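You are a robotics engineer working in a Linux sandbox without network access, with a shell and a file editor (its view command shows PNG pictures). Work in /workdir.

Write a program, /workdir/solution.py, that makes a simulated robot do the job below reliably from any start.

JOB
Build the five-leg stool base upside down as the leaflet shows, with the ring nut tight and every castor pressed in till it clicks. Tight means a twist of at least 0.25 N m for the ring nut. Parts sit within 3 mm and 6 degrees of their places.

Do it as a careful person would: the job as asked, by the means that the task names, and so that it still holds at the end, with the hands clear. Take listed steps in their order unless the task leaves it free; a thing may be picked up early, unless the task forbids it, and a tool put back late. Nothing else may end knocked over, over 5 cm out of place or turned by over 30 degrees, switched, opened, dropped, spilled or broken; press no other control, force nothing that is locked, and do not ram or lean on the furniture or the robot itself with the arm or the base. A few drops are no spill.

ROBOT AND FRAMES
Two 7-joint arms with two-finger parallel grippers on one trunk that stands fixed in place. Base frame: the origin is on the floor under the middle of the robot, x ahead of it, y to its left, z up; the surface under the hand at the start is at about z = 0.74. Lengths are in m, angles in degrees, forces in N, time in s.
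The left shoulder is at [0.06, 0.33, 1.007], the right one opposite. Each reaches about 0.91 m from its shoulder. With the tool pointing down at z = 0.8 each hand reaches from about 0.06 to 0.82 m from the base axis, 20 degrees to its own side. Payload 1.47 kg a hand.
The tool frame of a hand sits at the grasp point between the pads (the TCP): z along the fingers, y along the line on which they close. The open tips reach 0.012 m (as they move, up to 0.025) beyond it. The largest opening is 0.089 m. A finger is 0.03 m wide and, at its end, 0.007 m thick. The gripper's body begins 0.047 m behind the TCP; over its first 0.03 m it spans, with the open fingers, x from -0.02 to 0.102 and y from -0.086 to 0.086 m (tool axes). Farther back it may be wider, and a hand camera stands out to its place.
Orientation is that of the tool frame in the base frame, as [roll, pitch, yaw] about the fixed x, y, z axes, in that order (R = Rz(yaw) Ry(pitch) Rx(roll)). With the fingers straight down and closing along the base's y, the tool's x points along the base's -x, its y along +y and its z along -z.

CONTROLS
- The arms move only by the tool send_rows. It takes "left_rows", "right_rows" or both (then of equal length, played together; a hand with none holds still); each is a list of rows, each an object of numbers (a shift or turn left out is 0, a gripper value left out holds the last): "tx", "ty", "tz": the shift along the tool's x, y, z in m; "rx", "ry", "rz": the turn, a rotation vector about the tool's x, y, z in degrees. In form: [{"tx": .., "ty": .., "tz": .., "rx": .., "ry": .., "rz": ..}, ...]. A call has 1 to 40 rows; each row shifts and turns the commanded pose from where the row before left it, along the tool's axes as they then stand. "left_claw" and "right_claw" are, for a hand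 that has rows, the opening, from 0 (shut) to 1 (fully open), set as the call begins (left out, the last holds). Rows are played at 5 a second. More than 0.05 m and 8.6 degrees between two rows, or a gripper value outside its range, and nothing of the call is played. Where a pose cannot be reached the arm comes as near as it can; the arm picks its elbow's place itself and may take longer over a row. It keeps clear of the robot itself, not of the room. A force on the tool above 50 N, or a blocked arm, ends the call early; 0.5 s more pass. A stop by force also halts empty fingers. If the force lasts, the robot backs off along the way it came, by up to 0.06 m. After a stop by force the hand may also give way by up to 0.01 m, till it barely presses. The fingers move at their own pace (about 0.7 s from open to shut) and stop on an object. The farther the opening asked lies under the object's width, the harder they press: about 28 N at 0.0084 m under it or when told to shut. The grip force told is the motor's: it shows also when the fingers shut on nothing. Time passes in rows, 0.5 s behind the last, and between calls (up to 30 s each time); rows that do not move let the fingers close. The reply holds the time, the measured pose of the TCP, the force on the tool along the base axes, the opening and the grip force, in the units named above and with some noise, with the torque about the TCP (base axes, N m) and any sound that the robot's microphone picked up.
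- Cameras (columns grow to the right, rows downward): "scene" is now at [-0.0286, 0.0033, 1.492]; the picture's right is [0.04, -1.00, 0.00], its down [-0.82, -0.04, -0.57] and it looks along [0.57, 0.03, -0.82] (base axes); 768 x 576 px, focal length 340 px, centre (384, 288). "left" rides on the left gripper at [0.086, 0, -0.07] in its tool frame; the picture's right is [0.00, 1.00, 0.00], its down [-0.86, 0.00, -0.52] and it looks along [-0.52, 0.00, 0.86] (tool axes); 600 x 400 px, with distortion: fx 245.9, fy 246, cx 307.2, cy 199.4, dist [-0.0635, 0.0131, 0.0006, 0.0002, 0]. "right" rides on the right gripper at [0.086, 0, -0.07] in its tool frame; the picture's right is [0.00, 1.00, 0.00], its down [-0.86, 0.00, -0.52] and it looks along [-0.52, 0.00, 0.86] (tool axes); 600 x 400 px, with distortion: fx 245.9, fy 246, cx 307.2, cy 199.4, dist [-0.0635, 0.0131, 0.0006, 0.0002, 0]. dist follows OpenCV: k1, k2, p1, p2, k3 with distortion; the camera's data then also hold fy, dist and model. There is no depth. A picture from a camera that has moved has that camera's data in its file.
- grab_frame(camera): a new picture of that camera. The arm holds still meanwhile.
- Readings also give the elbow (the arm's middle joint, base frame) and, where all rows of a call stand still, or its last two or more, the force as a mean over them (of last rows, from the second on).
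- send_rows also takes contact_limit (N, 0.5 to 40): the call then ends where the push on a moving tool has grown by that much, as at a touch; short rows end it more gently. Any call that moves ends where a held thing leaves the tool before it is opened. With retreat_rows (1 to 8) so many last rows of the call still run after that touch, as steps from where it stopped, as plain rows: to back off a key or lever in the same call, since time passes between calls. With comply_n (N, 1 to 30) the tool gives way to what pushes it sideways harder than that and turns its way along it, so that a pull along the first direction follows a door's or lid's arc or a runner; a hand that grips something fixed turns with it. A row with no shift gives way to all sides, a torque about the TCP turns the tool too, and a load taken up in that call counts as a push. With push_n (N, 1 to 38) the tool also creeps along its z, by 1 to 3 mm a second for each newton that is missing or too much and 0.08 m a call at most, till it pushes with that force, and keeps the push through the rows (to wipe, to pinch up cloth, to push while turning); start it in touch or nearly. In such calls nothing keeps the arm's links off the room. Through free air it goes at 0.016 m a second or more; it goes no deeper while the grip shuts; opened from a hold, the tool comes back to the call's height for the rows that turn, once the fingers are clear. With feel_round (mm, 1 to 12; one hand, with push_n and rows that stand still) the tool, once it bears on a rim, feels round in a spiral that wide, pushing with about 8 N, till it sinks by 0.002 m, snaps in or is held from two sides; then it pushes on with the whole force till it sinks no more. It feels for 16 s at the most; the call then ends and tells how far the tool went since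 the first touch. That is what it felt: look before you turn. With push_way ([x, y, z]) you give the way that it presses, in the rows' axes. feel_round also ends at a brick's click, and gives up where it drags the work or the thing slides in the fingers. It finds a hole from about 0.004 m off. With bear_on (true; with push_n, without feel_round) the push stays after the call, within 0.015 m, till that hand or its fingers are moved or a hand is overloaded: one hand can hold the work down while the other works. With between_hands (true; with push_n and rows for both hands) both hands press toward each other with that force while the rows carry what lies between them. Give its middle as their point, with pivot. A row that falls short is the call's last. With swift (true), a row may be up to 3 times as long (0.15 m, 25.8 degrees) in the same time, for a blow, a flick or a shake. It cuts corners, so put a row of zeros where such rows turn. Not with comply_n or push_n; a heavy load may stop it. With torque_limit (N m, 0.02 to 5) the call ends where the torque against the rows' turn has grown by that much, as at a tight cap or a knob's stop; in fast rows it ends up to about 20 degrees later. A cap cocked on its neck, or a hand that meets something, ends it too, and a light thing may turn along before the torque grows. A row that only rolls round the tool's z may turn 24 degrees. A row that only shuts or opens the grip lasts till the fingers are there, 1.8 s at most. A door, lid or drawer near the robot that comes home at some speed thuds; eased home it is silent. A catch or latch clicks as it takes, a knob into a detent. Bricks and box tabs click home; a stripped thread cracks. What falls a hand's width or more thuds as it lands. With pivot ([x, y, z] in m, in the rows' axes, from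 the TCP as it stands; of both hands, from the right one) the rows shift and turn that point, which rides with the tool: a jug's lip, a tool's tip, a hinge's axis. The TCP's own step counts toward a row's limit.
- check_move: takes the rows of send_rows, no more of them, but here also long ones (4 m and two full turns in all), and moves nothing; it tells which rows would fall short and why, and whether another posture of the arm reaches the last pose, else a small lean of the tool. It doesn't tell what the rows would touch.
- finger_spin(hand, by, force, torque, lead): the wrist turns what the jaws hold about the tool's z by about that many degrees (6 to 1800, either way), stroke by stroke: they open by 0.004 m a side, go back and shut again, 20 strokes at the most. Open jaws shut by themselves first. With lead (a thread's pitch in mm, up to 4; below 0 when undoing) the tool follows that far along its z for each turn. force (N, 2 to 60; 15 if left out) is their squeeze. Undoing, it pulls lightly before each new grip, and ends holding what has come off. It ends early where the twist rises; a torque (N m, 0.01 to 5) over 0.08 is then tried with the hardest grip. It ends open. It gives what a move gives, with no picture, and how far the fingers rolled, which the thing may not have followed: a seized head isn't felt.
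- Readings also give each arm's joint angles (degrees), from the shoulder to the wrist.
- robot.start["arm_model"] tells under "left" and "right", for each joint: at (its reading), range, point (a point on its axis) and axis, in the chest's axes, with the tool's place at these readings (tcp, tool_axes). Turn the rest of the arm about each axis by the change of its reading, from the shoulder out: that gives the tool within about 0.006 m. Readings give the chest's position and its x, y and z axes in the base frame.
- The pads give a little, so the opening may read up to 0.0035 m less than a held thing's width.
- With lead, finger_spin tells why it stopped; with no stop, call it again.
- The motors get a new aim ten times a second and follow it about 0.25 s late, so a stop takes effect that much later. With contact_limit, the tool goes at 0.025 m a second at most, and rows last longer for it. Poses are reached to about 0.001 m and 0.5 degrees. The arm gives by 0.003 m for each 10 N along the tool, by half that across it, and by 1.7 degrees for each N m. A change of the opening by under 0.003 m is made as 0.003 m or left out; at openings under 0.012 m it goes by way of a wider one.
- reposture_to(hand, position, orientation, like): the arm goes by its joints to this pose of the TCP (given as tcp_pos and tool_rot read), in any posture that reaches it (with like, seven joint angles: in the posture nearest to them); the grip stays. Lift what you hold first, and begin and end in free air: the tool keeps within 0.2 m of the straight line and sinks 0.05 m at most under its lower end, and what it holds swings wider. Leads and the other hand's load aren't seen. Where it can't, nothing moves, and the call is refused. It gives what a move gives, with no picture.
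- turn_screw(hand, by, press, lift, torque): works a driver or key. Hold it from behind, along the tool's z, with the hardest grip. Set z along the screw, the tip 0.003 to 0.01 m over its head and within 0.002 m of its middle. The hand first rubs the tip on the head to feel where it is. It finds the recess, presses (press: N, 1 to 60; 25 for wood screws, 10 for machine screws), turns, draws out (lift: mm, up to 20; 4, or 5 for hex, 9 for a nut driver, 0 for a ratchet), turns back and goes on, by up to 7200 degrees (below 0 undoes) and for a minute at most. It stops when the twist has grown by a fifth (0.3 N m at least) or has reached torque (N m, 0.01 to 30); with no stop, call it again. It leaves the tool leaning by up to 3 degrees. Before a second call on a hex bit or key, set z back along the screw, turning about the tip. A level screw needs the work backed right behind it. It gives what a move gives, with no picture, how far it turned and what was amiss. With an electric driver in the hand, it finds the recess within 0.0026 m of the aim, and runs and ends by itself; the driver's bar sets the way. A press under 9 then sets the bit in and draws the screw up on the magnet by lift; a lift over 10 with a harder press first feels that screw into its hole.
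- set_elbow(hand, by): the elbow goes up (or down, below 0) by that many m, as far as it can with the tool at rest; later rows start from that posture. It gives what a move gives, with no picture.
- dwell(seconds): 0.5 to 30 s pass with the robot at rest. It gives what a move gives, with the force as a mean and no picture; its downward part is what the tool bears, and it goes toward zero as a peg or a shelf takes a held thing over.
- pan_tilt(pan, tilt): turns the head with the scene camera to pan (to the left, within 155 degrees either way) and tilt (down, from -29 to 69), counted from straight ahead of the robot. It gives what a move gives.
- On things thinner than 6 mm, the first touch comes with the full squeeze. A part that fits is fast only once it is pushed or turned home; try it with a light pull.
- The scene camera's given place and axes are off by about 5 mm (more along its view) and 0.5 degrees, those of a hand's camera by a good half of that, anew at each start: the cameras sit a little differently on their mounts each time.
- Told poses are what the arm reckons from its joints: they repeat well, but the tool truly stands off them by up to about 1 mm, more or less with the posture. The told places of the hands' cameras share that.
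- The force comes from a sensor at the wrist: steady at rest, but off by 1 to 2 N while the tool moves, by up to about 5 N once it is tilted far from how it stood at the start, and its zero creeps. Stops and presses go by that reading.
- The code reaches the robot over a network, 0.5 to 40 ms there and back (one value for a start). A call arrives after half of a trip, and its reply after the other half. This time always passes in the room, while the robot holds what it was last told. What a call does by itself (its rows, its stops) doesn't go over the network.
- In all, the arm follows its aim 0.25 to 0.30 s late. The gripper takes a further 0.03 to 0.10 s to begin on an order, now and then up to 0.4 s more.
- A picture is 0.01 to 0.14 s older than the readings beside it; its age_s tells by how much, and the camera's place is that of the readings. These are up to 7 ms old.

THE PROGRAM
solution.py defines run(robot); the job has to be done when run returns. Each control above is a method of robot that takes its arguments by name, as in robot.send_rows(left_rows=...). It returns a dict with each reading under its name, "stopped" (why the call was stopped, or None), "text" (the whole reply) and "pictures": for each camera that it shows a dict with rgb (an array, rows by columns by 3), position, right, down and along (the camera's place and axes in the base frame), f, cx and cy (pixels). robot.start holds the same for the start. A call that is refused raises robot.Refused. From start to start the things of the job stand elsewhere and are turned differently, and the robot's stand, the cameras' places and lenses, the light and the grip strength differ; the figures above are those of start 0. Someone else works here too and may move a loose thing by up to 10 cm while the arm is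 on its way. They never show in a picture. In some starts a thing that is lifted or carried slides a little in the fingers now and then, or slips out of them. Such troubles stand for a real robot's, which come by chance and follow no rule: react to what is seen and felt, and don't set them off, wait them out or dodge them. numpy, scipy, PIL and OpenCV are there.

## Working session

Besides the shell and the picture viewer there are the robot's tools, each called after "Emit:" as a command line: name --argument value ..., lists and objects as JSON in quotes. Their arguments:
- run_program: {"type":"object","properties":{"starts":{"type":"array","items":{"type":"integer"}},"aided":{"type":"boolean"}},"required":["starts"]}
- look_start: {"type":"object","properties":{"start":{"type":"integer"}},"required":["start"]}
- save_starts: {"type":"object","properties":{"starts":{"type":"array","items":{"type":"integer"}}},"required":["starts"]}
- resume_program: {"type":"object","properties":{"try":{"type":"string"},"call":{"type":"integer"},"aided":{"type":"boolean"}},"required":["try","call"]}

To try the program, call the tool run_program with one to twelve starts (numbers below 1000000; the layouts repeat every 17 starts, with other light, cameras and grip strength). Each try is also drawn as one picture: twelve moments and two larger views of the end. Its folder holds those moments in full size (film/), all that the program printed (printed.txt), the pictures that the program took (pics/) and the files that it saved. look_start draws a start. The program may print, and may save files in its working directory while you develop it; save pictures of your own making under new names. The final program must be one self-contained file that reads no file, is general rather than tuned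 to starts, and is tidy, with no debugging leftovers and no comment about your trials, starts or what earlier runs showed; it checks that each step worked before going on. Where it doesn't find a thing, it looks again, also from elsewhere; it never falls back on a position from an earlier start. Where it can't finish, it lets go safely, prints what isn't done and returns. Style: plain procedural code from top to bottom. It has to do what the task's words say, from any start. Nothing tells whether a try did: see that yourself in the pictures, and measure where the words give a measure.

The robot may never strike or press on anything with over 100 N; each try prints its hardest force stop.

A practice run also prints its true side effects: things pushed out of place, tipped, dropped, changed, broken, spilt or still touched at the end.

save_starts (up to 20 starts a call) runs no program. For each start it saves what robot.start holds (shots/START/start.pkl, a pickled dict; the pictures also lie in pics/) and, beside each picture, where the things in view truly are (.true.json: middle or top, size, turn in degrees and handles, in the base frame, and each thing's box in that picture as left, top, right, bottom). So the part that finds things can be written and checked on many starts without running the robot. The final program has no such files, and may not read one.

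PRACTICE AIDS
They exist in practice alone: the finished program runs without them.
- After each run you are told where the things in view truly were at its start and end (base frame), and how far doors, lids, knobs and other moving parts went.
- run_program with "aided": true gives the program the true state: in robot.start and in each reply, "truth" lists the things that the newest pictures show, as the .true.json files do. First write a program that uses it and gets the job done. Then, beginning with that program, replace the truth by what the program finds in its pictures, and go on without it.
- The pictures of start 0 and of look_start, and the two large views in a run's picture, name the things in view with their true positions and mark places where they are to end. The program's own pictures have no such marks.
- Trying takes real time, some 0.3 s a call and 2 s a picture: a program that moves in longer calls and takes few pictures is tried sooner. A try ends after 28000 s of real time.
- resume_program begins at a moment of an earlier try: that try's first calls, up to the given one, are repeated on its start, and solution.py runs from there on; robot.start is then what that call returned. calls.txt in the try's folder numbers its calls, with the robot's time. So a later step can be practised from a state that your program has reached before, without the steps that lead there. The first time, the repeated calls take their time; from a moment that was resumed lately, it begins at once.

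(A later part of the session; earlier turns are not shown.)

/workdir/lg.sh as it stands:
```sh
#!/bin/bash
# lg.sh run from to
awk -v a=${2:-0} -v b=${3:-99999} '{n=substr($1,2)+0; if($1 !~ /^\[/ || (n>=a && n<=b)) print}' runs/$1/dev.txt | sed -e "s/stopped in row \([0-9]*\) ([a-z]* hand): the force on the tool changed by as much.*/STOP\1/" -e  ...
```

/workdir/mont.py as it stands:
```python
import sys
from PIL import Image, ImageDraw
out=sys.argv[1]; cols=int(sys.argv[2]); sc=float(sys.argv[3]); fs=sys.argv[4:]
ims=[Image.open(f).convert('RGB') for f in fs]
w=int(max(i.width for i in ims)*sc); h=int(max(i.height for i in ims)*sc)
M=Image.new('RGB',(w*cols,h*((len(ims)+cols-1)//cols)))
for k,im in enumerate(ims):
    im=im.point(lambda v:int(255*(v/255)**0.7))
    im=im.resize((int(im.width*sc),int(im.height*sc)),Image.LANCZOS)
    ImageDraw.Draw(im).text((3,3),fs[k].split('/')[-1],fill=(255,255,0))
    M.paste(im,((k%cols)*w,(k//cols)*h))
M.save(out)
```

```bash
cd /workdir && cat mock.py | cut -c1-220
```

```text
import pickle, glob, sys, time, traceback
for f in sorted(glob.glob('/workdir/src/[a-z]_*.py')): exec(compile(open(f).read(),f,'exec'))
class Mock:
    class Refused(Exception): pass
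    def __init__(s,st): s.start=dict(st); s.now={k:v for k,v in st.items() if k!='pictures'}; s.now.update(text='',stopped=None); s.n=0; s.expect=0; s.swings=0; s.rad=0
    def put(s,h,T,q):
        s.now=dict(s.now); s.now[h+'_tcp_pos']=T[:3,3].tolist(); s.now[h+'_tool_rot']=Rotation.from_matrix(T[:3,:3]).as_euler('xyz',degrees=True).tolist(); s.now[h+'_joint angles']=np.degrees(q).tolist()
    def reposture_to(s,hand,position,orientation,like):
        s.swings+=1; s.rad+=np.abs(np.radians(like)-joints(hand)).max()
        s.put(hand,pose(Rotation.from_euler('xyz',orientation,degrees=True).as_matrix(),position),np.radians(like)); s.now.update(text='',stopped=None); return s.now
    def send_rows(s,**a):
        h='left' if 'left_rows' in a else 'right'; T=tool(h); q=joints(h)[None]; s.n+=1
        for r in a[h+'_rows']:
            if r:
                T=T@nudge([r.get(k,0) for k in('tx','ty','tz')]+[np.radians(r.get(k,0)) for k in('rx','ry','rz')]); q,ok=settle_joints(h,T[None],q)
                if not ok[0]: print('   !! rows out of reach',h,T[:3,3].round(3)); break
        s.put(h,T,q[0]); s.now.update(text='heard: snap',stopped=None)
        if h+'_claw' in a: s.now[h+'_gripper_width']=a[h+'_claw']*FULL_OPENING or s.expect
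        return s.now
ROBOT['mount']={c:np.eye(4) for c in HANDS}
def look(c): return {'camera':c,'told':tool(c)@CAMERA_ON_TOOL,'hands':{h:(tool(h),opening(h),joints(h)) for h in HANDS},'load':[{'kind':p['kind'],'pose':tool(h)@p['in_hand']} for h,p in ROBOT['held'].items() if h==c]}
_la=look_around
def look_around(*a): v=_la(*a); say('AROUND%d'%len(v),True); return v
see=lambda p,v:True
def see_held(h,v): p=ROBOT['held'][h]; p['pose']=tool(h)@p['in_hand']; return True
height_over_seat=lambda *a:0.0
def hunt(p): pt=np.append(middle_of(p)[:2],.77); look_around(nearer_hand(pt),pt,.22,4)
_grip=grip
def grip(h,p,g):
    ROBOT['link'].expect=g['width']; T=p['pose']@g['pose']; r=_grip(h,p,g)
    say(f"{h[0].upper()}{g['use']}{p['pose'][:2,3].round(2)}c{g['cost']:.1f} l{angle_between(T[:3,2],-Z):.0f}"+' NOWAY'*(not r),g['use']!='fit' or not r); return r
_hover=hover
def hover(h,pl):
    T=tool_over(h,pl,0); r=_hover(h,pl); say(f"->{(pl['base'] or {}).get('kind',pl['giver'] or 'table')}{pose_of(pl)[:2,3].round(2)}l{angle_between(T[:3,2],-Z):.0f} c{pl['cost']:.1f}"+' NOWAY'*(not r),not r or pl['cost']
def lower(h,pl,b):
    glide(h,tool_over(h,pl,0))
_play=play
def play(h,rows,*a,**k):
    if 'pivot' in k:
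        P=shift(*k['pivot']); D=P@nudge([0,0,0]+[np.radians(rows[0][n]) for n in('rx','ry','rz')])@inverse(P); rows=rows_between(np.eye(4),D,1)*(len(rows)-1); say('swivel %.0f'%(turn_between(np.eye(4),D)*len(rows)))
    return _play(h,rows,*a,**k)
SAID=[]
def say(t,odd=False): SAID.append((t,odd))
_st=steady
def steady(*a): ROBOT['link'].expect=.03; r=_st(*a); ROBOT['link'].expect=.055; return r
def twist_up(h): return True
_sn=screw_nut
def screw_nut(nut):
    global play
    keep=play; play=lambda h,rows,*a,**k: 'torque_limit' in k or keep(h,rows,*a,**k)
    try: _sn(nut)
    finally: play=keep
def straighten_legs(hub):
    for leg in parts_of('leg'): h=steady([leg],1,HANDS); back_off(h,.05); say(h[0])
for s in map(int,sys.argv[1:]):
    room,parts=pickle.load(open(f'v/found{s}.pkl','rb')); ROOM.update(room); ROOM['parts']=parts; ROOM['wall']+=.003; [p.setdefault('stops',[]) for p in parts]
    st=pickle.load(open(f'shots/{s}/start.pkl','rb')); R=Mock(st); ROBOT.update(link=R,now=R.now,held={},rest={}); learn_arms(st)
    print('=====',s); t0=time.process_time()
    travel('left',rest_pose('left')); park('right'); park('left')
    for step,kind in steps():
        t=time.process_time(); SAID.clear(); err=None
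        try: step(next_part(kind))
        except Exception: err=traceback.format_exc(limit=-3)
        if err or any(o for _,o in SAID) or time.process_time()-t>8: print(' ',step.__name__,' '.join(x for x,_ in SAID).replace('0.','.').replace('  ',' '),'cpu %.0f'%(time.process_time()-t),flush=True)
        if err:
            pickle.dump((ROOM,{k:v for k,v in ROBOT.items() if k!='link'}),open(f'v/mockfail{s}.pkl','wb'))
            print('   !!',*[l.strip()[:110] for l in err.split('\n') if 'line' in l or 'Error' in l or 'Failed:' in l][-3:],sep=' | ')
            if step is not straighten_legs: break
    print('  total cpu',round(time.process_time()-t0),'rows',R.n,'swings',R.swings,'rad',round(R.rad),flush=True)
```

```bash
cd /workdir && sed -i "s/\[p.setdefault('stops',\[\]) for p in parts\]/[p.update(stops=[],mishaps=0) for p in parts]/" mock.py && (OMP_NUM_THREADS=1 python3 mock.py 8 > v/m8.txt 2>&1 & OMP_NUM_THREADS=1 python3 mock.py 2 > v/m2.txt 2>&1; wait); cut -c1-260 v/m8.txt v/m2.txt; free -m; df -h /workdir | tail -1; du -sh runs
```

```text
===== 8
  fit_castor AROUND4 Rfit[ .57 -.52]c.0 l9 ->table[.42 .17]l49 c5.0 AROUND4 Lfit[.42 .17]c.2 l34 ->leg[.75 .15]l15 c.0 cpu 22
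  fit_castor AROUND4 Rfit[ .67 -.52]c.8 l5 ->leg[ .76 -.14]l15 c.0 AROUND2 ->leg[ .76 -.14]l15 c.0 cpu 2
  fit_castor AROUND4 Rfit[ .47 -.53]c.8 l2 ->leg[.49 .22]l15 c.0 AROUND2 ->leg[.49 .22]l15 c.0 cpu 2
  fit_castor AROUND4 Rcarry[ .75 -.51]c1.0 l1 ->table[ .59 -.14]l0 c11.1 AROUND4 Rcarry[ .59 -.14]c1.0 l45 ->leg[ .49 -.23]l45 c4.0 Rfit[ .49 -.23]c.0 l0 swivel 0 cpu 30
  fit_castor AROUND4 Rfetch[ .34 -.51]c3.3 l0 ->table[ .46 -.16]l27 c11.1 AROUND4 Lcarry[ .46 -.16]c1.0 l45 ->leg[ .33 -. ]l45 c4.0 Lfit[ .33 -. ]c.0 l0 swivel 0 cpu 32
  total cpu 114 rows 336 swings 139 rad 221
===== 2
  fit_insert Rcarry[ .67 -.13]c1.5 l46 NOWAY Lcarry[ .67 -.13]c1.5 l46 ->table[ .49 -.2 ]l35 c4.0 Rfit[ .49 -.2 ]c.0 l0 ->leg[ .67 -.03]l0 c.0 cpu 18
  fit_insert Rcarry[ .32 -.3 ]c1.5 l43 ->table[ .49 -.2 ]l35 c4.0 Rfit[ .49 -.2 ]c.0 l0 ->leg[.24 .11]l0 c.0 cpu 10
  fit_insert Lcarry[ .26 -.32]c1.5 l3 ->table[ .55 -.07]l2 c12.4 AROUND4 Rcarry[ .55 -.07]c1.5 l46 ->table[ .49 -.2 ]l35 c4.0 Rfit[ .49 -.2 ]c.0 l0 ->leg[ .41 -.12]l0 c.0 cpu 18
  fit_castor AROUND4 Rfit[ .41 -.35]c.5 l20 ->table[ .53 -.13]l19 c5.1 AROUND4 Lfit[ .53 -.13]c.2 l34 ->leg[.66 .25]l15 c.0 cpu 18
  fit_castor Rfit[ .47 -.38]c.8 l15 ->table[ .5 -.1]l15 c7.0 AROUND4 Lfit[ .5 -.1]c.2 l15 ->leg[.4 .33]l15 c.0 cpu 19
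  fit_castor AROUND4 Rcarry[ .67 -.41]c1.0 l1 ->table[ .59 -.09]l15 c11.2 AROUND4 Lcarry[ .59 -.09]c1.0 l45 ->leg[.24 .11]l45 c4.0 Rfit[.24 .11]c.0 l0 swivel 0 cpu 25
  fit_castor AROUND4 Rcarry[ .33 -.37]c1.0 l47 ->table[ .49 -.25]l26 c5.0 AROUND4 Rfit[ .49 -.25]c.2 l34 ->leg[ .41 -.12]l15 c.0 cpu 16
  total cpu 144 rows 380 swings 139 rad 229
               total        used        free      shared  buff/cache   available
Mem:            3984         382        3517          13         331        3601
Swap:              0           0           0
/dev/vda        252G  6.2G   75G   8% /
4.7G	runs
```

Emit:
run_program --starts '[68,69,74,76,77,78,79,80,81,82]'

```text
start 68: the program ran to its end; ended at 1539 s after 917 calls; force stops 0; side effects: none; picture: runs/022_start68/film.png
truly, at the start (base frame, m): slotted hub middle [0.444, 0.114, 0.777], turned 144.0 degrees; locking plate middle [0.575, -0.272, 0.768], turned -90.0 degrees; base leg middle [0.319, 0.511, 0.775], turned 80.0 degrees; socket insert middle [0.332, -0.368, 0.767], turned -10.0 degrees; base leg middle [0.405, 0.54, 0.775], turned 77.0 degrees; socket insert middle [0.378, -0.376, 0.767], turned -123.0 degrees; base leg middle [0.486, 0.489, 0.775], turned 71.0 degrees; socket insert middle [0.449, -0.367, 0.767], turned -149.0 degrees; base leg middle [0.569, 0.502, 0.775], turned 77.0 degrees; socket insert middle [0.726, -0.168, 0.755], turned 6.0 degrees; base leg middle [0.662, 0.48, 0.775], turned -107.0 degrees; socket insert middle [0.617, -0.363, 0.767], turned 46.0 degrees; ring nut middle [0.311, -0.277, 0.761], turned 162.0 degrees; grey castor middle [0.389, -0.53, 0.774], turned 49.0 degrees; grey castor middle [0.405, -0.428, 0.796], turned 0.0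 degrees; grey castor middle [0.489, -0.428, 0.796], turned 0.0 degrees
truly, at the end (base frame, m): slotted hub middle [0.479, 0.06, 0.777], turned 161.0 degrees; locking plate middle [0.479, 0.06, 0.794], turned 125.0 degrees; base leg middle [0.592, -0.026, 0.763], turned -37.0 degrees; socket insert middle [0.245, 0.063, 0.771], turned 60.0 degrees; base leg middle [0.596, 0.141, 0.763], turned 34.0 degrees; base leg middle [0.337, 0.062, 0.763], turned 179.0 degrees; socket insert middle [0.413, 0.286, 0.771], turned 46.0 degrees; base leg middle [0.433, -0.074, 0.763], turned -109.0 degrees; socket insert middle [0.672, 0.193, 0.771], turned -56.0 degrees; base leg middle [0.439, 0.197, 0.763], turned 106.0 degrees; ring nut middle [0.479, 0.06, 0.811], turned -39.0 degrees; grey castor middle [0.397, -0.177, 0.805], turned -109.0 degrees; grey castor middle [0.227, 0.063, 0.805], turned 180.0 degrees; grey castor middle [0.68, -0.092, 0.805], turned -37.0 degrees; grey castor middle [0.408, 0.302, 0.805], turned 107.0 degrees; grey castor middle [0.686, 0.203, 0.805], turned 35.0 degrees
Trouble: the insert did not go in.
Trouble: the castor cannot be brought to its place.
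The stool base is built.

start 69: the program ran to its end; ended at 1395 s after 870 calls; force stops 0; side effects: none; picture: runs/022_start69/film.png
truly, at the start (base frame, m): slotted hub middle [0.469, 0.121, 0.777], turned 106.0 degrees; locking plate middle [0.565, -0.272, 0.768], turned -90.0 degrees; base leg middle [0.305, 0.474, 0.775], turned 64.0 degrees; socket insert middle [0.307, -0.358, 0.767], turned -90.0 degrees; base leg middle [0.403, 0.516, 0.775], turned 85.0 degrees; socket insert middle [0.365, -0.361, 0.767], turned 93.0 degrees; base leg middle [0.453, 0.433, 0.775], turned 89.0 degrees; socket insert middle [0.454, -0.363, 0.767], turned 111.0 degrees; base leg middle [0.569, 0.471, 0.775], turned -81.0 degrees; socket insert middle [0.547, -0.371, 0.767], turned -68.0 degrees; base leg middle [0.654, 0.496, 0.775], turned 85.0 degrees; socket insert middle [0.695, -0.19, 0.755], turned -134.0 degrees; ring nut middle [0.35, -0.162, 0.749], turned 53.0 degrees; grey castor middle [0.311, -0.428, 0.796], turned 0.0 degrees; grey castor middle [0.395, -0.428, 0.796], turned 0.0 degrees; grey castor middle [0.479, -0.428, 0.796], turned 0.0 degrees
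truly, at the end (base frame, m): slotted hub middle [0.5, 0.05, 0.777], turned -54.0 degrees; locking plate middle [0.501, 0.049, 0.794], turned -108.0 degrees; base leg middle [0.616, -0.034, 0.763], turned -36.0 degrees; base leg middle [0.359, 0.05, 0.763], turned 180.0 degrees; socket insert middle [0.266, 0.051, 0.771], turned 0.0 degrees; base leg middle [0.616, 0.133, 0.763], turned 35.0 degrees; base leg middle [0.458, 0.185, 0.763], turned 107.0 degrees; socket insert middle [0.692, 0.187, 0.771], turned 107.0 degrees; base leg middle [0.457, -0.085, 0.763], turned -108.0 degrees; ring nut middle [0.5, 0.05, 0.811], turned -141.0 degrees; grey castor middle [0.249, 0.051, 0.805], turned -180.0 degrees; grey castor middle [0.705, -0.098, 0.805], turned -37.0 degrees; grey castor middle [0.425, 0.29, 0.805], turned 107.0 degrees; grey castor middle [0.705, 0.196, 0.805], turned 36.0 degrees; grey castor middle [0.423, -0.19, 0.805], turned -109.0 degrees; leg board middle [0.487, 0.509, 0.746], turned -95.0 degrees
Trouble: the leg is not where it was.
Trouble: the castor does not show in the right hand.
The stool base is built.

start 74: the program ran to its end; ended at 1172 s after 770 calls; force stops 0; side effects: none; picture: runs/022_start74/film.png
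truly, at the start (base frame, m): slotted hub middle [0.641, 0.149, 0.777], turned 55.0 degrees; locking plate middle [0.675, -0.222, 0.768], turned -90.0 degrees; base leg middle [0.482, 0.354, 0.763], turned 148.0 degrees; socket insert middle [0.417, -0.308, 0.767], turned -90.0 degrees; base leg middle [0.501, 0.555, 0.775], turned 90.0 degrees; socket insert middle [0.501, -0.308, 0.767], turned -90.0 degrees; base leg middle [0.585, 0.555, 0.775], turned 90.0 degrees; socket insert middle [0.55, -0.328, 0.767], turned -90.0 degrees; base leg middle [0.669, 0.555, 0.775], turned 90.0 degrees; socket insert middle [0.631, -0.325, 0.767], turned 20.0 degrees; base leg middle [0.819, 0.435, 0.763], turned 63.0 degrees; socket insert middle [0.767, -0.274, 0.767], turned 135.0 degrees; ring nut middle [0.458, -0.208, 0.761], turned 1.0 degrees; grey castor middle [0.421, -0.378, 0.796], turned 0.0 degrees; grey castor middle [0.505, -0.378, 0.796], turned 0.0 degrees; grey castor middle [0.589, -0.378, 0.796], turned 0.0 degrees
truly, at the end (base frame, m): slotted hub middle [0.554, 0.12, 0.777], turned 71.0 degrees; locking plate middle [0.554, 0.121, 0.794], turned -58.0 degrees; base leg middle [0.558, 0.263, 0.763], turned 89.0 degrees; socket insert middle [0.332, 0.196, 0.771], turned -109.0 degrees; base leg middle [0.42, 0.166, 0.763], turned 161.0 degrees; socket insert middle [0.781, 0.187, 0.771], turned 31.0 degrees; base leg middle [0.691, 0.161, 0.763], turned 16.0 degrees; socket insert middle [0.688, -0.072, 0.771], turned 5.0 degrees; base leg middle [0.469, 0.007, 0.763], turned -127.0 degrees; socket insert middle [0.56, 0.356, 0.771], turned -1.0 degrees; base leg middle [0.635, 0.004, 0.763], turned -55.0 degrees; socket insert middle [0.413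, -0.067, 0.771], turned 23.0 degrees; ring nut middle [0.554, 0.12, 0.811], turned 66.0 degrees; grey castor middle [0.796, 0.192, 0.805], turned 16.0 degrees; grey castor middle [0.56, 0.372, 0.805], turned 89.0 degrees; grey castor middle [0.699, -0.085, 0.805], turned -52.0 degrees
The stool base is built.

start 76: the program ran to its end; ended at 1624 s after 1004 calls; force stops 0; side effects: none; picture: runs/022_start76/film.png
truly, at the start (base frame, m): slotted hub middle [0.552, -0.028, 0.777], turned 164.0 degrees; locking plate middle [0.668, -0.334, 0.768], turned -92.0 degrees; base leg middle [0.42, 0.311, 0.772], turned 83.0 degrees; socket insert middle [0.407, -0.412, 0.767], turned -92.0 degrees; base leg middle [0.478, 0.461, 0.775], turned 90.0 degrees; socket insert middle [0.524, -0.41, 0.767], turned -115.0 degrees; base leg middle [0.562, 0.461, 0.775], turned 90.0 degrees; socket insert middle [0.575, -0.417, 0.767], turned -92.0 degrees; base leg middle [0.646, 0.461, 0.775], turned 90.0 degrees; socket insert middle [0.77, -0.313, 0.767], turned 171.0 degrees; base leg middle [0.749, 0.41, 0.775], turned 117.0 degrees; socket insert middle [0.771, -0.233, 0.755], turned -107.0 degrees; ring nut middle [0.383, -0.259, 0.758], turned -38.0 degrees; grey castor middle [0.379, -0.526, 0.777], turned 36.0 degrees; grey castor middle [0.471, -0.5, 0.791], turned 87.0 degrees; grey castor middle [0.578, -0.501, 0.791], turned 58.0 degrees
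truly, at the end (base frame, m): slotted hub middle [0.564, -0.002, 0.777], turned 160.0 degrees; locking plate middle [0.564, -0.002, 0.794], turned 121.0 degrees; base leg middle [0.423, 0.003, 0.763], turned 177.0 degrees; base leg middle [0.515, -0.135, 0.763], turned -111.0 degrees; base leg middle [0.526, 0.135, 0.763], turned 106.0 degrees; base leg middle [0.683, 0.076, 0.763], turned 33.0 degrees; base leg middle [0.677, -0.09, 0.763], turned -37.0 degrees; socket insert middle [0.33, 0.008, 0.771], turned 71.0 degrees; ring nut middle [0.564, -0.002, 0.811], turned 87.0 degrees; grey castor middle [0.313, 0.009, 0.805], turned 178.0 degrees; grey castor middle [0.764, -0.156, 0.805], turned -37.0 degrees; grey castor middle [0.775, 0.136, 0.805], turned 33.0 degrees; grey castor middle [0.496, 0.24, 0.805], turned 106.0 degrees; grey castor middle [0.476, -0.238, 0.805], turned -111.0 degrees; leg board middle [0.562, 0.461, 0.746], turned -90.0 degrees; castor board middle [0.576, -0.399, 0.759], turned -92.0 degrees
Trouble: the hub slipped out.
Trouble: the hub slipped out.
Trouble: the leg did not go in.
The stool base is built.

start 77: the program ran to its end; ended at 1570 s after 974 calls; force stops 0; side effects: none; picture: runs/022_start77/film.png
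truly, at the start (base frame, m): slotted hub middle [0.558, 0.021, 0.777], turned 157.0 degrees; locking plate middle [0.544, -0.276, 0.768], turned -91.0 degrees; base leg middle [0.28, 0.503, 0.775], turned 115.0 degrees; socket insert middle [0.285, -0.357, 0.767], turned -91.0 degrees; base leg middle [0.382, 0.497, 0.775], turned 90.0 degrees; socket insert middle [0.369, -0.358, 0.767], turned -91.0 degrees; base leg middle [0.348, 0.353, 0.763], turned 1.0 degrees; socket insert middle [0.453, -0.36, 0.767], turned -91.0 degrees; base leg middle [0.521, 0.515, 0.775], turned 107.0 degrees; socket insert middle [0.554, -0.365, 0.767], turned 163.0 degrees; base leg middle [0.692, 0.323, 0.756], turned -3.0 degrees; socket insert middle [0.664, -0.239, 0.767], turned 96.0 degrees; ring nut middle [0.324, -0.261, 0.761], turned -24.0 degrees; grey castor middle [0.288, -0.427, 0.796], turned -1.0 degrees; grey castor middle [0.372, -0.428, 0.796], turned -1.0 degrees; grey castor middle [0.456, -0.43, 0.796], turned -1.0 degrees
truly, at the end (base frame, m): slotted hub middle [0.475, 0.049, 0.777], turned 18.0 degrees; locking plate middle [0.476, 0.05, 0.794], turned -49.0 degrees; base leg middle [0.591, 0.133, 0.763], turned 36.0 degrees; socket insert middle [0.402, -0.174, 0.771], turned -110.0 degrees; base leg middle [0.431, -0.086, 0.763], turned -108.0 degrees; socket insert middle [0.239, 0.047, 0.771], turned -78.0 degrees; base leg middle [0.431, 0.185, 0.763], turned 108.0 degrees; socket insert middle [0.402, 0.273, 0.771], turned 61.0 degrees; base leg middle [0.333, 0.048, 0.763], turned -179.0 degrees; socket insert middle [0.666, 0.187, 0.771], turned -15.0 degrees; base leg middle [0.591, -0.033, 0.763], turned -35.0 degrees; ring nut middle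 [0.475, 0.049, 0.811], turned -144.0 degrees; grey castor middle [0.681, -0.096, 0.805], turned -35.0 degrees; grey castor middle [0.679, 0.197, 0.805], turned 36.0 degrees; grey castor middle [0.395, 0.288, 0.805], turned 112.0 degrees; grey castor middle [0.676, -0.494, 0.764], turned 87.0 degrees
Trouble: the castor did not click.
Trouble: the castor is not to be found.
Trouble: the castor is not to be found.
Trouble: the castor is not to be found.
Trouble: the castor is not to be found.
Trouble: the castor is not to be found.
Trouble: the castor is not to be found.
Not done: the castor could not be fitted.

start 78: the program ran to its end; ended at 1074 s after 689 calls; force stops 0; side effects: none; picture: runs/022_start78/film.png
truly, at the start (base frame, m): slotted hub middle [0.55, 0.064, 0.777], turned 37.0 degrees; locking plate middle [0.575, -0.322, 0.768], turned -90.0 degrees; base leg middle [0.265, 0.39, 0.775], turned 97.0 degrees; socket insert middle [0.317, -0.408, 0.767], turned -90.0 degrees; base leg middle [0.336, 0.425, 0.775], turned 90.0 degrees; socket insert middle [0.436, -0.419, 0.767], turned -18.0 degrees; base leg middle [0.442, 0.307, 0.772], turned 105.0 degrees; socket insert middle [0.485, -0.408, 0.767], turned -90.0 degrees; base leg middle [0.556, 0.46, 0.775], turned 93.0 degrees; socket insert middle [0.71, -0.294, 0.755], turned 90.0 degrees; base leg middle [0.745, 0.411, 0.763], turned 101.0 degrees; socket insert middle [0.72, -0.19, 0.755], turned -41.0 degrees; ring nut middle [0.469, -0.162, 0.749], turned 164.0 degrees; grey castor middle [0.321, -0.478, 0.796], turned 0.0 degrees; grey castor middle [0.405, -0.478, 0.796], turned 0.0 degrees; grey castor middle [0.489, -0.478, 0.796], turned 0.0 degrees
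truly, at the end (base frame, m): slotted hub middle [0.467, -0.021, 0.777], turned 6.0 degrees; locking plate middle [0.467, -0.022, 0.794], turned -81.0 degrees; base leg middle [0.562, -0.127, 0.763], turned -48.0 degrees; base leg middle [0.395, -0.143, 0.763], turned -121.0 degrees; socket insert middle [0.238, 0.03, 0.771], turned 108.0 degrees; base leg middle [0.598, 0.035, 0.763], turned 24.0 degrees; base leg middle [0.453, 0.121, 0.763], turned 96.0 degrees; base leg middle [0.328, 0.01, 0.763], turned 168.0 degrees; socket insert middle [0.444, 0.213, 0.771], turned 6.0 degrees; ring nut middle [0.467, -0.021, 0.811], turned 163.0 degrees; grey castor middle [0.221, 0.033, 0.805], turned 167.0 degrees; grey castor middle [0.442, 0.23, 0.805], turned 95.0 degrees; grey castor middle [0.699, 0.079, 0.805], turned 24.0 degrees; grey castor middle [0.636, -0.209, 0.805], turned -48.0 degrees; grey castor middle [0.338, -0.237, 0.805], turned -120.0 degrees; leg board middle [0.472, 0.457, 0.746], turned -87.0 degrees
The stool base is built.

start 79: the program ran to its end; ended at 1403 s after 861 calls; force stops 0; side effects: none; picture: runs/022_start79/film.png
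truly, at the start (base frame, m): slotted hub middle [0.399, 0.015, 0.777], turned 12.0 degrees; locking plate middle [0.534, -0.288, 0.768], turned -89.0 degrees; base leg middle [0.326, 0.468, 0.775], turned 77.0 degrees; socket insert middle [0.278, -0.38, 0.767], turned -89.0 degrees; base leg middle [0.366, 0.308, 0.763], turned 3.0 degrees; socket insert middle [0.362, -0.378, 0.767], turned -89.0 degrees; base leg middle [0.439, 0.508, 0.775], turned 95.0 degrees; socket insert middle [0.446, -0.376, 0.767], turned -89.0 degrees; base leg middle [0.539, 0.514, 0.775], turned 99.0 degrees; socket insert middle [0.623, -0.234, 0.767], turned -31.0 degrees; base leg middle [0.707, 0.413, 0.763], turned 86.0 degrees; socket insert middle [0.459, -0.184, 0.755], turned 104.0 degrees; ring nut middle [0.32, -0.163, 0.749], turned 71.0 degrees; grey castor middle [0.289, -0.441, 0.791], turned -89.0 degrees; grey castor middle [0.368, -0.448, 0.796], turned 2.0 degrees; grey castor middle [0.452, -0.446, 0.796], turned 2.0 degrees
truly, at the end (base frame, m): slotted hub middle [0.474, 0.019, 0.777], turned 10.0 degrees; locking plate middle [0.474, 0.018, 0.794], turned -61.0 degrees; base leg middle [0.413, -0.109, 0.763], turned -116.0 degrees; base leg middle [0.578, -0.079, 0.763], turned -43.0 degrees; socket insert middle [0.241, 0.051, 0.771], turned -68.0 degrees; base leg middle [0.333, 0.038, 0.763], turned 172.0 degrees; socket insert middle [0.433, 0.25, 0.771], turned -63.0 degrees; base leg middle [0.6, 0.087, 0.763], turned 28.0 degrees; base leg middle [0.449, 0.159, 0.763], turned 100.0 degrees; socket insert middle [0.682, 0.13, 0.771], turned -61.0 degrees; ring nut middle [0.474, 0.019, 0.811], turned -81.0 degrees; grey castor middle [0.225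, 0.053, 0.805], turned 173.0 degrees; grey castor middle [0.696, 0.139, 0.805], turned 29.0 degrees; grey castor middle [0.658, -0.154, 0.805], turned -44.0 degrees; grey castor middle [0.431, 0.267, 0.805], turned 99.0 degrees; grey castor middle [0.366, -0.208, 0.805], turned -116.0 degrees
Trouble: the leg did not go in.
Trouble: the leg did not go in.
The stool base is built.

start 80: the program ran to its end; ended at 1559 s after 945 calls; force stops 0; side effects: none; picture: runs/022_start80/film.png
truly, at the start (base frame, m): slotted hub middle [0.689, 0.089, 0.777], turned -21.0 degrees; locking plate middle [0.725, -0.322, 0.768], turned -90.0 degrees; base leg middle [0.456, 0.454, 0.775], turned 91.0 degrees; socket insert middle [0.596, -0.415, 0.767], turned -104.0 degrees; base leg middle [0.529, 0.276, 0.77], turned 88.0 degrees; socket insert middle [0.526, -0.404, 0.767], turned -22.0 degrees; base leg middle [0.596, 0.367, 0.775], turned 90.0 degrees; socket insert middle [0.635, -0.408, 0.767], turned -90.0 degrees; base leg middle [0.708, 0.459, 0.775], turned 91.0 degrees; socket insert middle [0.799, -0.425, 0.767], turned 92.0 degrees; base leg middle [0.845, 0.477, 0.773], turned -71.0 degrees; socket insert middle [0.805, -0.231, 0.755], turned 18.0 degrees; ring nut middle [0.433, -0.393, 0.761], turned -162.0 degrees; grey castor middle [0.455, -0.569, 0.768], turned -49.0 degrees; grey castor middle [0.55, -0.484, 0.791], turned 87.0 degrees; grey castor middle [0.639, -0.478, 0.796], turned 0.0 degrees
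truly, at the end (base frame, m): slotted hub middle [0.61, -0.004, 0.777], turned 161.0 degrees; locking plate middle [0.61, -0.004, 0.794], turned -65.0 degrees; base leg middle [0.563, -0.138, 0.763], turned -109.0 degrees; base leg middle [0.468, -0.002, 0.763], turned 179.0 degrees; base leg middle [0.727, 0.076, 0.763], turned 34.0 degrees; base leg middle [0.568, 0.132, 0.763], turned 107.0 degrees; base leg middle [0.724, -0.09, 0.763], turned -37.0 degrees; socket insert middle [0.376, 0.0, 0.771], turned 150.0 degrees; ring nut middle [0.61, -0.004, 0.811], turned -132.0 degrees; grey castor middle [0.358, 0.0, 0.805], turned 179.0 degrees; grey castor middle [0.537, 0.237, 0.805], turned 107.0 degrees; grey castor middle [0.817, 0.138, 0.805], turned 35.0 degrees; grey castor middle [0.812, -0.155, 0.805], turned -37.0 degrees; grey castor middle [0.527, -0.242, 0.805], turned -109.0 degrees; leg board middle [0.624, 0.457, 0.746], turned -89.0 degrees; castor board middle [0.635, -0.39, 0.759], turned -90.0 degrees
Trouble: the left hand met something.
Trouble: the castor is not where it was.
The stool base is built.

start 81: the program ran to its end; ended at 1387 s after 851 calls; force stops 0; side effects: none; picture: runs/022_start81/film.png
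truly, at the start (base frame, m): slotted hub middle [0.498, 0.089, 0.777], turned -24.0 degrees; locking plate middle [0.625, -0.222, 0.768], turned -90.0 degrees; base leg middle [0.349, 0.489, 0.775], turned 97.0 degrees; socket insert middle [0.348, -0.309, 0.767], turned 154.0 degrees; base leg middle [0.432, 0.5, 0.775], turned 97.0 degrees; socket insert middle [0.492, -0.308, 0.767], turned -157.0 degrees; base leg middle [0.516, 0.51, 0.775], turned 97.0 degrees; socket insert middle [0.535, -0.308, 0.767], turned -90.0 degrees; base leg middle [0.599, 0.52, 0.775], turned 97.0 degrees; socket insert middle [0.712, -0.131, 0.755], turned -161.0 degrees; base leg middle [0.783, 0.457, 0.77], turned 171.0 degrees; socket insert middle [0.721, -0.223, 0.767], turned -172.0 degrees; ring nut middle [0.544, -0.092, 0.749], turned -153.0 degrees; grey castor middle [0.371, -0.378, 0.796], turned 0.0 degrees; grey castor middle [0.411, -0.306, 0.776], turned 135.0 degrees; grey castor middle [0.539, -0.378, 0.796], turned 0.0 degrees
truly, at the end (base frame, m): slotted hub middle [0.503, 0.087, 0.777], turned 78.0 degrees; locking plate middle [0.502, 0.087, 0.794], turned 120.0 degrees; base leg middle [0.488, 0.228, 0.763], turned 96.0 degrees; socket insert middle [0.384, -0.116, 0.771], turned -64.0 degrees; base leg middle [0.633, 0.146, 0.763], turned 24.0 degrees; socket insert middle [0.273, 0.137, 0.771], turned -143.0 degrees; base leg middle [0.432, -0.035, 0.763], turned -121.0 degrees; socket insert middle [0.661, -0.086, 0.771], turned 161.0 degrees; base leg middle [0.364, 0.117, 0.763], turned 168.0 degrees; socket insert middle [0.718, 0.184, 0.771], turned -66.0 degrees; base leg middle [0.598, -0.017, 0.763], turned -47.0 degrees; socket insert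 middle [0.479, 0.321, 0.771], turned 175.0 degrees; ring nut middle [0.503, 0.087, 0.811], turned -161.0 degrees; grey castor middle [0.477, 0.337, 0.805], turned 96.0 degrees; grey castor middle [0.257, 0.14, 0.805], turned 168.0 degrees; grey castor middle [0.733, 0.19, 0.805], turned 24.0 degrees
The stool base is built.

start 82: the program ran to its end; ended at 1579 s after 959 calls; force stops 0; side effects: none; picture: runs/022_start82/film.png
truly, at the start (base frame, m): slotted hub middle [0.675, 0.068, 0.777], turned -118.0 degrees; locking plate middle [0.707, -0.22, 0.768], turned -87.0 degrees; base leg middle [0.418, 0.469, 0.775], turned 108.0 degrees; socket insert middle [0.453, -0.319, 0.767], turned -87.0 degrees; base leg middle [0.542, 0.523, 0.775], turned 94.0 degrees; socket insert middle [0.537, -0.315, 0.767], turned -87.0 degrees; base leg middle [0.62, 0.484, 0.775], turned 97.0 degrees; socket insert middle [0.585, -0.321, 0.767], turned 145.0 degrees; base leg middle [0.705, 0.463, 0.775], turned 79.0 degrees; socket insert middle [0.818, -0.177, 0.767], turned 154.0 degrees; base leg middle [0.84, 0.498, 0.773], turned 123.0 degrees; socket insert middle [0.729, -0.307, 0.767], turned 127.0 degrees; ring nut middle [0.552, -0.156, 0.758], turned 124.0 degrees; grey castor middle [0.483, -0.484, 0.779], turned 105.0 degrees; grey castor middle [0.545, -0.385, 0.796], turned 3.0 degrees; grey castor middle [0.629, -0.381, 0.796], turned 3.0 degrees
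truly, at the end (base frame, m): slotted hub middle [0.569, 0.1, 0.777], turned -19.0 degrees; locking plate middle [0.569, 0.099, 0.794], turned 71.0 degrees; base leg middle [0.455, 0.185, 0.763], turned 144.0 degrees; socket insert middle [0.641, -0.124, 0.771], turned 79.0 degrees; base leg middle [0.615, 0.235, 0.763], turned 71.0 degrees; socket insert middle [0.804, 0.097, 0.771], turned -11.0 degrees; base leg middle [0.453, 0.018, 0.763], turned -144.0 degrees; socket insert middle [0.38, 0.241, 0.771], turned 174.0 degrees; base leg middle [0.612, -0.035, 0.763], turned -72.0 degrees; socket insert middle [0.378, -0.036, 0.771], turned -54.0 degrees; base leg middle [0.711, 0.098, 0.763], turned -1.0 degrees; socket insert middle [0.646, 0.323, 0.771], turned -139.0 degrees; ring nut middle [0.569, 0.1, 0.811], turned -15.0 degrees; grey castor middle [0.364, -0.046, 0.805], turned -145.0 degrees; grey castor middle [0.651, 0.338, 0.805], turned 71.0 degrees; grey castor middle [0.821, 0.097, 0.805], turned 0.0 degrees
Trouble: the hub slipped out.
Trouble: the leg slipped out.
The stool base is built.
```

```bash
cd /workdir && cp -r src src_022 && for s in 68 69 74 76 77 78 79 80 81 82; do echo "== $s"; grep "FAILED\|^.*END" runs/022_start$s/dev.txt | cut -c1-90 | head -5; done; n=$(grep -m1 "did not click" runs/022_start77/dev.txt | sed 's/^\[\([0-9]*\).*/\1/'); ./lg.sh 022_start77 $((n-62)) $((n+45)) 150
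```

```text
== 68
[387 t621] FAILED fit_insert the insert did not go in
[695 t1170] FAILED fit_castor the castor cannot be brought to its place
[917 t1539] END real 2915 cpu 381 mem 418
== 69
[188 t284] FAILED fit_leg the leg is not where it was
[526 t828] FAILED fit_castor the castor does not show in the right hand
[870 t1395] END real 2674 cpu 291 mem 440
== 74
[770 t1172] END real 2179 cpu 196 mem 421
== 76
[76 t127] FAILED set_hub the hub slipped out
[98 t160] FAILED set_hub the hub slipped out
[295 t438] FAILED fit_leg the leg did not go in
[1004 t1624] END real 2887 cpu 277 mem 446
== 77
[608 t935] FAILED fit_castor the castor did not click
[672 t1023] FAILED hunt the castor is not to be found
[672 t1023] FAILED recover the castor is not to be found
[732 t1128] FAILED hunt the castor is not to be found
[732 t1128] FAILED recover the castor is not to be found
== 78
[689 t1074] END real 2112 cpu 164 mem 429
== 79
[216 t352] FAILED fit_leg the leg did not go in
[275 t449] FAILED fit_leg the leg did not go in
[861 t1403] END real 2546 cpu 216 mem 438
== 80
[186 t286] FAILED fit_leg the left hand met something
[841 t1373] FAILED fit_castor the castor is not where it was
[945 t1559] END real 2922 cpu 292 mem 441
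== 81
[851 t1387] END real 2558 cpu 269 mem 407
== 82
[78 t135] FAILED set_hub the hub slipped out
[159 t250] FAILED fit_leg the leg slipped out
[959 t1579] END real 2946 cpu 334 mem 425
546 right {} F [-2.7 -4.9 17.5] w 48.0 z 833.9 Tz -.05 
547 right {} F [-.7 -1.9 19.8] w 48.0 z 833.0 Tz -.03 heard: snap
548 right {} F [.8 .1 3.1] w 48.0 z 833.0 Tz -.01 
550 FIT_CASTOR castor
550 grip right castor [357.3 -429.6 753.2] [0 0 1] fit cost .0 lean 0 w 48
554 see castor True [.55] [1.2 1.6 0 0 0 -.8]
556 right {cl: 5} F [.1 -1.2 .1] w 59.2 z 822.3 Tz .01 
557 gripped True w 48.0
560 line_up leg [666.4 -87.5 762.4] lean 0 cost .0
562 held castor [.49] .49 [4.8 0 -3.2 .3 3 -.2] w 48.0
562 see leg True [.67] [.2 -.3 0 0 0 .2]
565 held castor [.51] .51 [4.9 -.1 -2.9 .2 2.8 -.2] w 48.0
565 see leg True [.67] [-.1 -.3 0 0 0 .1]
565 offset [-.3 .3 60.5]
567 right {cl: 5 cn: 2} F [-.4 -1.1 .9] w 48.0 z 832.9 Tz .02 STOP9
567 lowered [.2 .6 3.3]
567 press [.2 .6 3.3] turn [-.1 -.3 -.2]
568 right {} F [-4.4 -2.4 10.2] w 48.0 z 832.4 Tz .07 
569 right {} F [-5.1 -2.5 15.6] w 48.0 z 832.0 Tz .09 
570 right {} F [-5.4 -3.2 19.2] w 48.0 z 831.6 Tz .11 
571 right {} F [-6.4 -2.8 21.1] w 48.0 z 831.3 Tz .1 heard: snap
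574 FIT_CASTOR castor
574 grip right castor [273.1 -428.3 753] [0 0 1] fit cost .2 lean 15 w 48
578 see castor True [.63] [.9 1.8 0 0 0 -.6]
580 right {cl: 5} F [.4 -1 -.4] w 59.2 z 823.0 Tz -.02 
581 gripped True w 48.0
584 line_up leg [239.5 47 762.9] lean 15 cost .0
586 held castor [.38] .45 [-29.1 -.2 -7.4 0 -30 -.2] w 48.0
586 see leg True [.49] [1 .4 0 0 0 .1]
589 held castor [.44] .44 [.2 -.1 -.4 .1 0 .1] w 48.0
589 offset [-.1 .5 61]
591 right {cl: 5 cn: 2} F [-.6 -1 .8] w 48.0 z 829.8 Tz .12 
591 lowered [.2 .7 -.1]
591 press [.2 .7 -.1] turn [.2 -.2 -.1]
592 right {} F [-1.1 -1.8 5.5] w 48.0 z 824.1 Tz .11 
593 right {} F [-3.5 -3.9 17.2] w 48.0 z 823.1 Tz .07 
594 right {} F [-4.2 -4.8 23.1] w 48.0 z 822.7 Tz .06 
595 right {} F [-4.6 -3.4 26.1] w 48.0 z 822.1 Tz .09 
596 right {} F [-5.8 -4 30.8] w 48.0 z 821.5 Tz .06 
598 right {right_claw: .7} F [-.6 -.9 1.5] w 62.0 z 821.2 Tz .1 heard: thud thud thud
604 right {cl: 4} F [.4 -.8 .6] w 13.9 z 867.0 Tz .02 
608 tamp castor -20.5
608 FAILED fit_castor the castor did not click
608 RECOVER castor
610 FIND_STOOL
620 see hub True [.6] [.3 .1 0 0 0 0]
620 HUNT castor
633 fit castor 4 .08 [0 0 1] 
```

```bash
cd /workdir && ls runs/022_start77 | grep -E "^o0(5[7-9]|6[0-4])"; python3 mont.py v/m.png 3 0.62 runs/022_start77/o0578see.jpg runs/022_start77/o0586held.jpg runs/022_start77/o0589held.jpg runs/022_start77/o0562held.jpg runs/022_start77/o0614see.jpg runs/022_start77/o0623hunt.jpg 2>&1 | tail -1
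```

```text
o0578see.jpg
o0586held.jpg
o0586see.jpg
o0589held.jpg
o0614see.jpg
o0624hunt.jpg
FileNotFoundError: [Errno 2] No such file or directory: 'runs/022_start77/o0623hunt.jpg'
```

```bash
cd /workdir && python3 mont.py v/m.png 3 0.62 runs/022_start77/o0578see.jpg runs/022_start77/o0586held.jpg runs/022_start77/o0589held.jpg runs/022_start77/o0562held.jpg runs/022_start77/o0614see.jpg runs/022_start77/o0624hunt.jpg 2>&1 | tail -1
```

```text
(no output)
```

View /workdir/v/m.png

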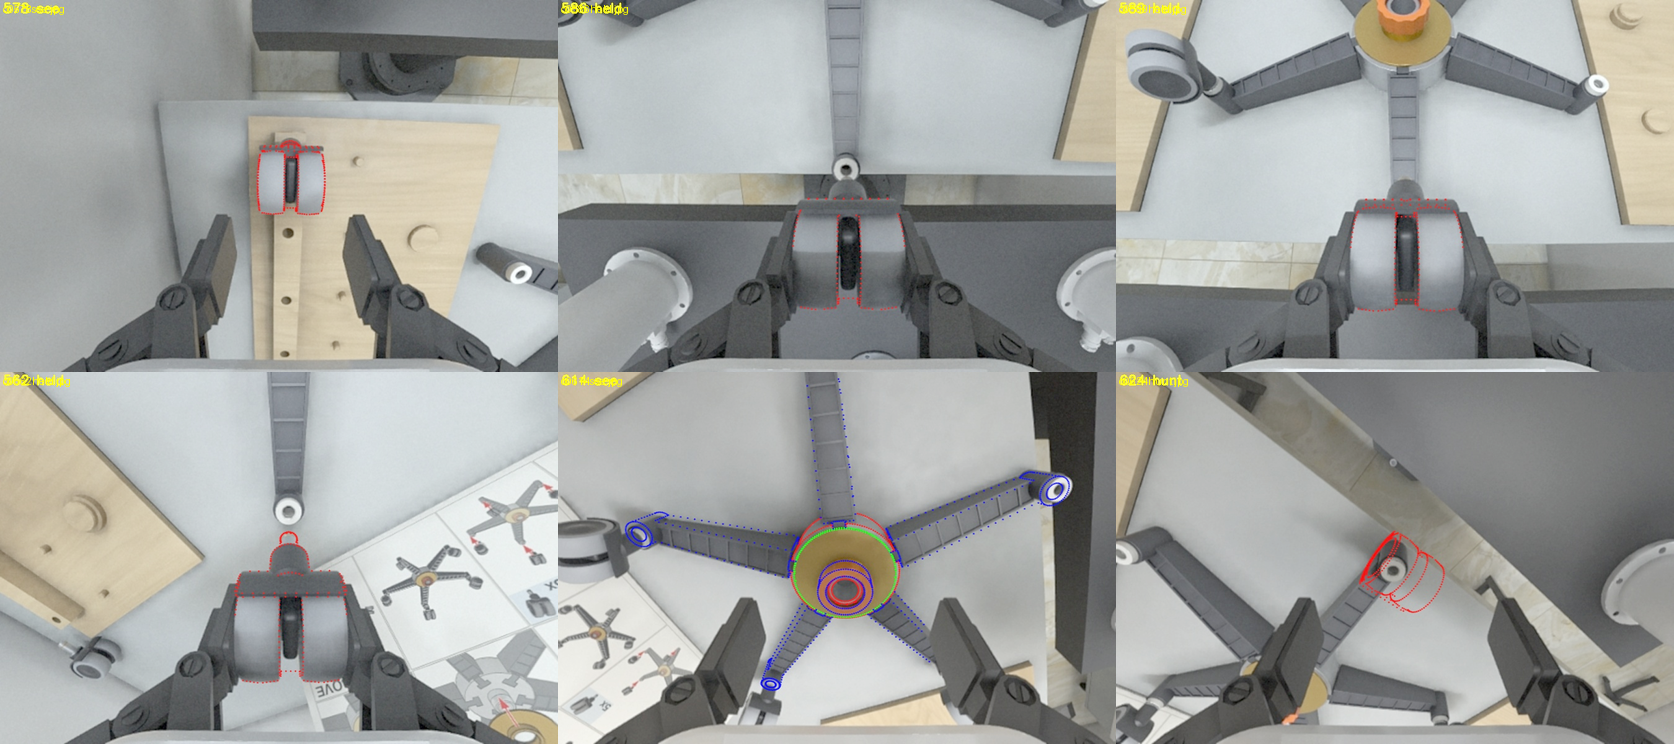

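```bash
cd /workdir && cat > st1.py <<'EOF'
import re,glob,numpy as np,sys
rows=[]
for f in sorted(glob.glob('runs/02[12]_start*/dev.txt')):
    for l in open(f):
        m=re.match(r'\[(\d+) t\d+\]\s+held (\w+) \[(.*?)\] (\S+) (\[.*?\]) w (\S+)',l)
        if m: rows.append((f.split('/')[1],int(m[1]),m[2],float(m[3]),float(m[4]),eval(m[5])))
for kind in ('hub','leg','plate','nut','insert','castor'):
    R=[r for r in rows if r[2]==kind]; s=np.array([r[3] for r in R])
    print(kind,len(R),'share pct',np.percentile(s,[2,10,25,50,90]).round(2))
    for r in R:
        d=np.array(r[5])
        if np.linalg.norm(d[:3])>(5 if kind!='leg' else 7) or np.linalg.norm(d[3:])>5 or r[3]<0.36: print('    ',r[0],r[1],r[3],r[4],r[5])
EOF
python3 st1.py | cut -c1-110 | head -120; grep -h "  press" runs/02[12]_start*/dev.txt | sed 's/.*press \[[^,]*, [^,]*, \([^]]*\)\].*/\1/' | sort -n | tr '\n' ' '
```

```text
hub 20 share pct [0.55 0.57 0.58 0.6  0.63]
     021_start59 143 0.61 0.61 [0.1, -1.5, 0.1, -0.0, 0.2, 5.8]
leg 290 share pct [0.42 0.53 0.56 0.58 0.65]
     021_start63 264 0.13 0.36 [-0.6, -6.1, -27.3, 36.3, 7.3, -3.5]
     021_start65 223 0.34 0.51 [1.5, -25.0, 10.0, 9.3, 5.7, 2.2]
     022_start76 204 0.56 0.56 [1.9, -0.5, -6.9, 0.3, 5.9, -0.1]
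     022_start76 207 0.56 0.56 [2.0, -0.5, -7.0, 0.3, 6.0, -0.0]
     022_start76 210 0.57 0.57 [1.7, -0.3, -7.0, 0.2, 6.1, 0.0]
     022_start76 310 0.41 0.66 [-5.7, 0.5, -10.7, -0.2, -10.2, -0.4]
     022_start79 267 0.39 0.69 [-2.2, 0.0, -11.4, 0.4, -9.0, -0.0]
     022_start80 219 0.12 0.5 [11.9, 25.2, -20.6, -13.5, 24.8, 25.2]
     022_start82 234 0.15 0.38 [55.5, 17.1, 57.7, -13.9, 39.7, 1.8]
plate 56 share pct [0.54 0.56 0.56 0.58 0.62]
nut 54 share pct [0.38 0.4  0.42 0.46 0.49]
insert 292 share pct [0.41 0.5  0.54 0.58 0.64]
     021_start55 445 0.69 0.69 [0.7, 0.8, -0.0, -0.3, 6.2, 0.2]
     022_start68 378 0.36 0.45 [-3.8, -0.0, -7.4, 0.0, -11.9, 0.0]
     022_start69 379 0.4 0.48 [3.9, 0.3, -3.8, -0.1, -0.8, -0.1]
     022_start76 544 0.4 0.48 [1.9, -0.6, 3.0, 0.2, 11.2, 0.1]
castor 278 share pct [0.42 0.45 0.47 0.52 0.59]
     021_start54 532 0.47 0.47 [5.0, -0.1, -5.9, -0.4, 3.6, -0.2]
     021_start54 747 0.53 0.53 [-7.5, -10.2, 9.4, 7.2, 7.1, 9.8]
     021_start55 594 0.54 0.54 [6.9, -0.6, -3.6, 0.3, 3.9, -0.3]
     021_start55 597 0.54 0.54 [6.7, -0.6, -3.5, 0.3, 3.9, -0.3]
     021_start56 662 0.42 0.42 [3.2, -0.7, -4.7, -0.1, 3.2, -0.1]
     021_start56 796 0.59 0.59 [0.4, 4.5, 2.3, -3.7, 0.7, 2.4]
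     021_start58 635 0.5 0.5 [-1.2, -2.3, 5.0, 0.5, 6.5, 1.3]
     021_start65 547 0.46 0.46 [5.8, -0.8, -4.0, -0.1, 3.8, -0.1]
     021_start65 646 0.46 0.46 [2.8, -0.5, -4.5, -0.5, 3.3, -0.2]
     022_start69 526 0.05 0.1 [0.0, 0.0, 0.0, 0.0, 0.0, 0.0]
     022_start69 804 0.51 0.51 [7.3, 0.7, -3.0, -0.4, 4.3, 0.1]
     022_start69 807 0.49 0.49 [7.4, 0.7, -4.3, -0.4, 3.8, 0.1]
     022_start69 810 0.49 0.49 [7.2, 0.7, -4.1, -0.5, 3.8, 0.1]
     022_start69 813 0.49 0.49 [7.0, 0.7, -4.1, -0.4, 3.7, 0.1]
     022_start76 934 0.55 0.55 [5.3, 5.2, -5.1, 6.0, -1.0, 6.7]
     022_start77 562 0.49 0.49 [4.8, -0.0, -3.2, 0.3, 3.0, -0.2]
     022_start77 565 0.51 0.51 [4.9, -0.1, -2.9, 0.2, 2.8, -0.2]
     022_start77 586 0.38 0.45 [-29.1, -0.2, -7.4, -0.0, -30.0, -0.2]
     022_start78 566 0.56 0.56 [4.2, -0.2, -3.8, 0.3, 3.8, -0.4]
     022_start78 569 0.52 0.52 [3.8, -0.4, -3.8, 0.3, 3.6, -0.4]
     022_start78 572 0.54 0.54 [3.7, -0.4, -3.8, 0.2, 3.8, -0.5]
     022_start79 632 0.6 0.6 [5.6, 0.9, -2.9, 0.0, 2.9, 0.2]
     022_start79 798 0.52 0.52 [-4.2, 3.6, -0.6, -0.8, -0.2, 4.7]
     022_start80 785 0.58 0.58 [-8.3, 0.8, 5.4, -0.8, -10.0, 0.0]
     022_start80 788 0.57 0.57 [-8.5, 1.0, 5.2, -0.8, -10.0, -0.0]
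     022_start80 791 0.57 0.57 [-8.3, 0.8, 5.2, -0.8, -10.0, -0.1]
     022_start81 583 0.58 0.58 [4.8, -1.0, -3.1, 0.1, 3.5, 0.1]
     022_start82 561 0.48 0.48 [4.3, -0.5, -3.8, 0.5, 3.8, 0.2]
     022_start82 617 0.42 0.42 [3.3, 0.1, -4.2, 0.4, 2.9, 0.0]
     022_start82 656 0.48 0.48 [1.3, -0.3, 4.9, 0.5, -1.5, -0.4]
     022_start82 659 0.48 0.48 [1.4, -0.7, 4.9, 0.4, -1.5, -0.4]
     022_start82 854 0.53 0.53 [-0.1, 0.1, 5.3, 1.1, 3.0, -0.1]
-0.1 0.4 1.4 1.4 1.5 1.5 1.5 1.5 1.5 1.5 1.5 1.5 1.5 1.5 1.5 1.5 1.5 1.5 1.5 1.5 1.5 1.5 1.5 1.5 1.5 1.5 1.5 1.6 1.6 1.6 1.6 1.6 1.6 1.7 1.7 1.8 1.8 1.9 1.9 2.1 2.3 2.3 2.3 2.4 2.4 2.4 2.4 2.4 2.4 2.5 2.6 2.6 2.6 2.6 2.7 2.7 2.7 2.8 2.8 2.9 2.9 2.9 3.0 3.0 3.1 3.1 3.1 3.2 3.2 3.2 3.2 3.3 3.3 3.3 3.4 3.4 3.5 3.5 3.5 3.6 3.6 3.6 3.6 3.6 3.7 3.9 4.3 4.4 4.8 4.9 4.9 
```

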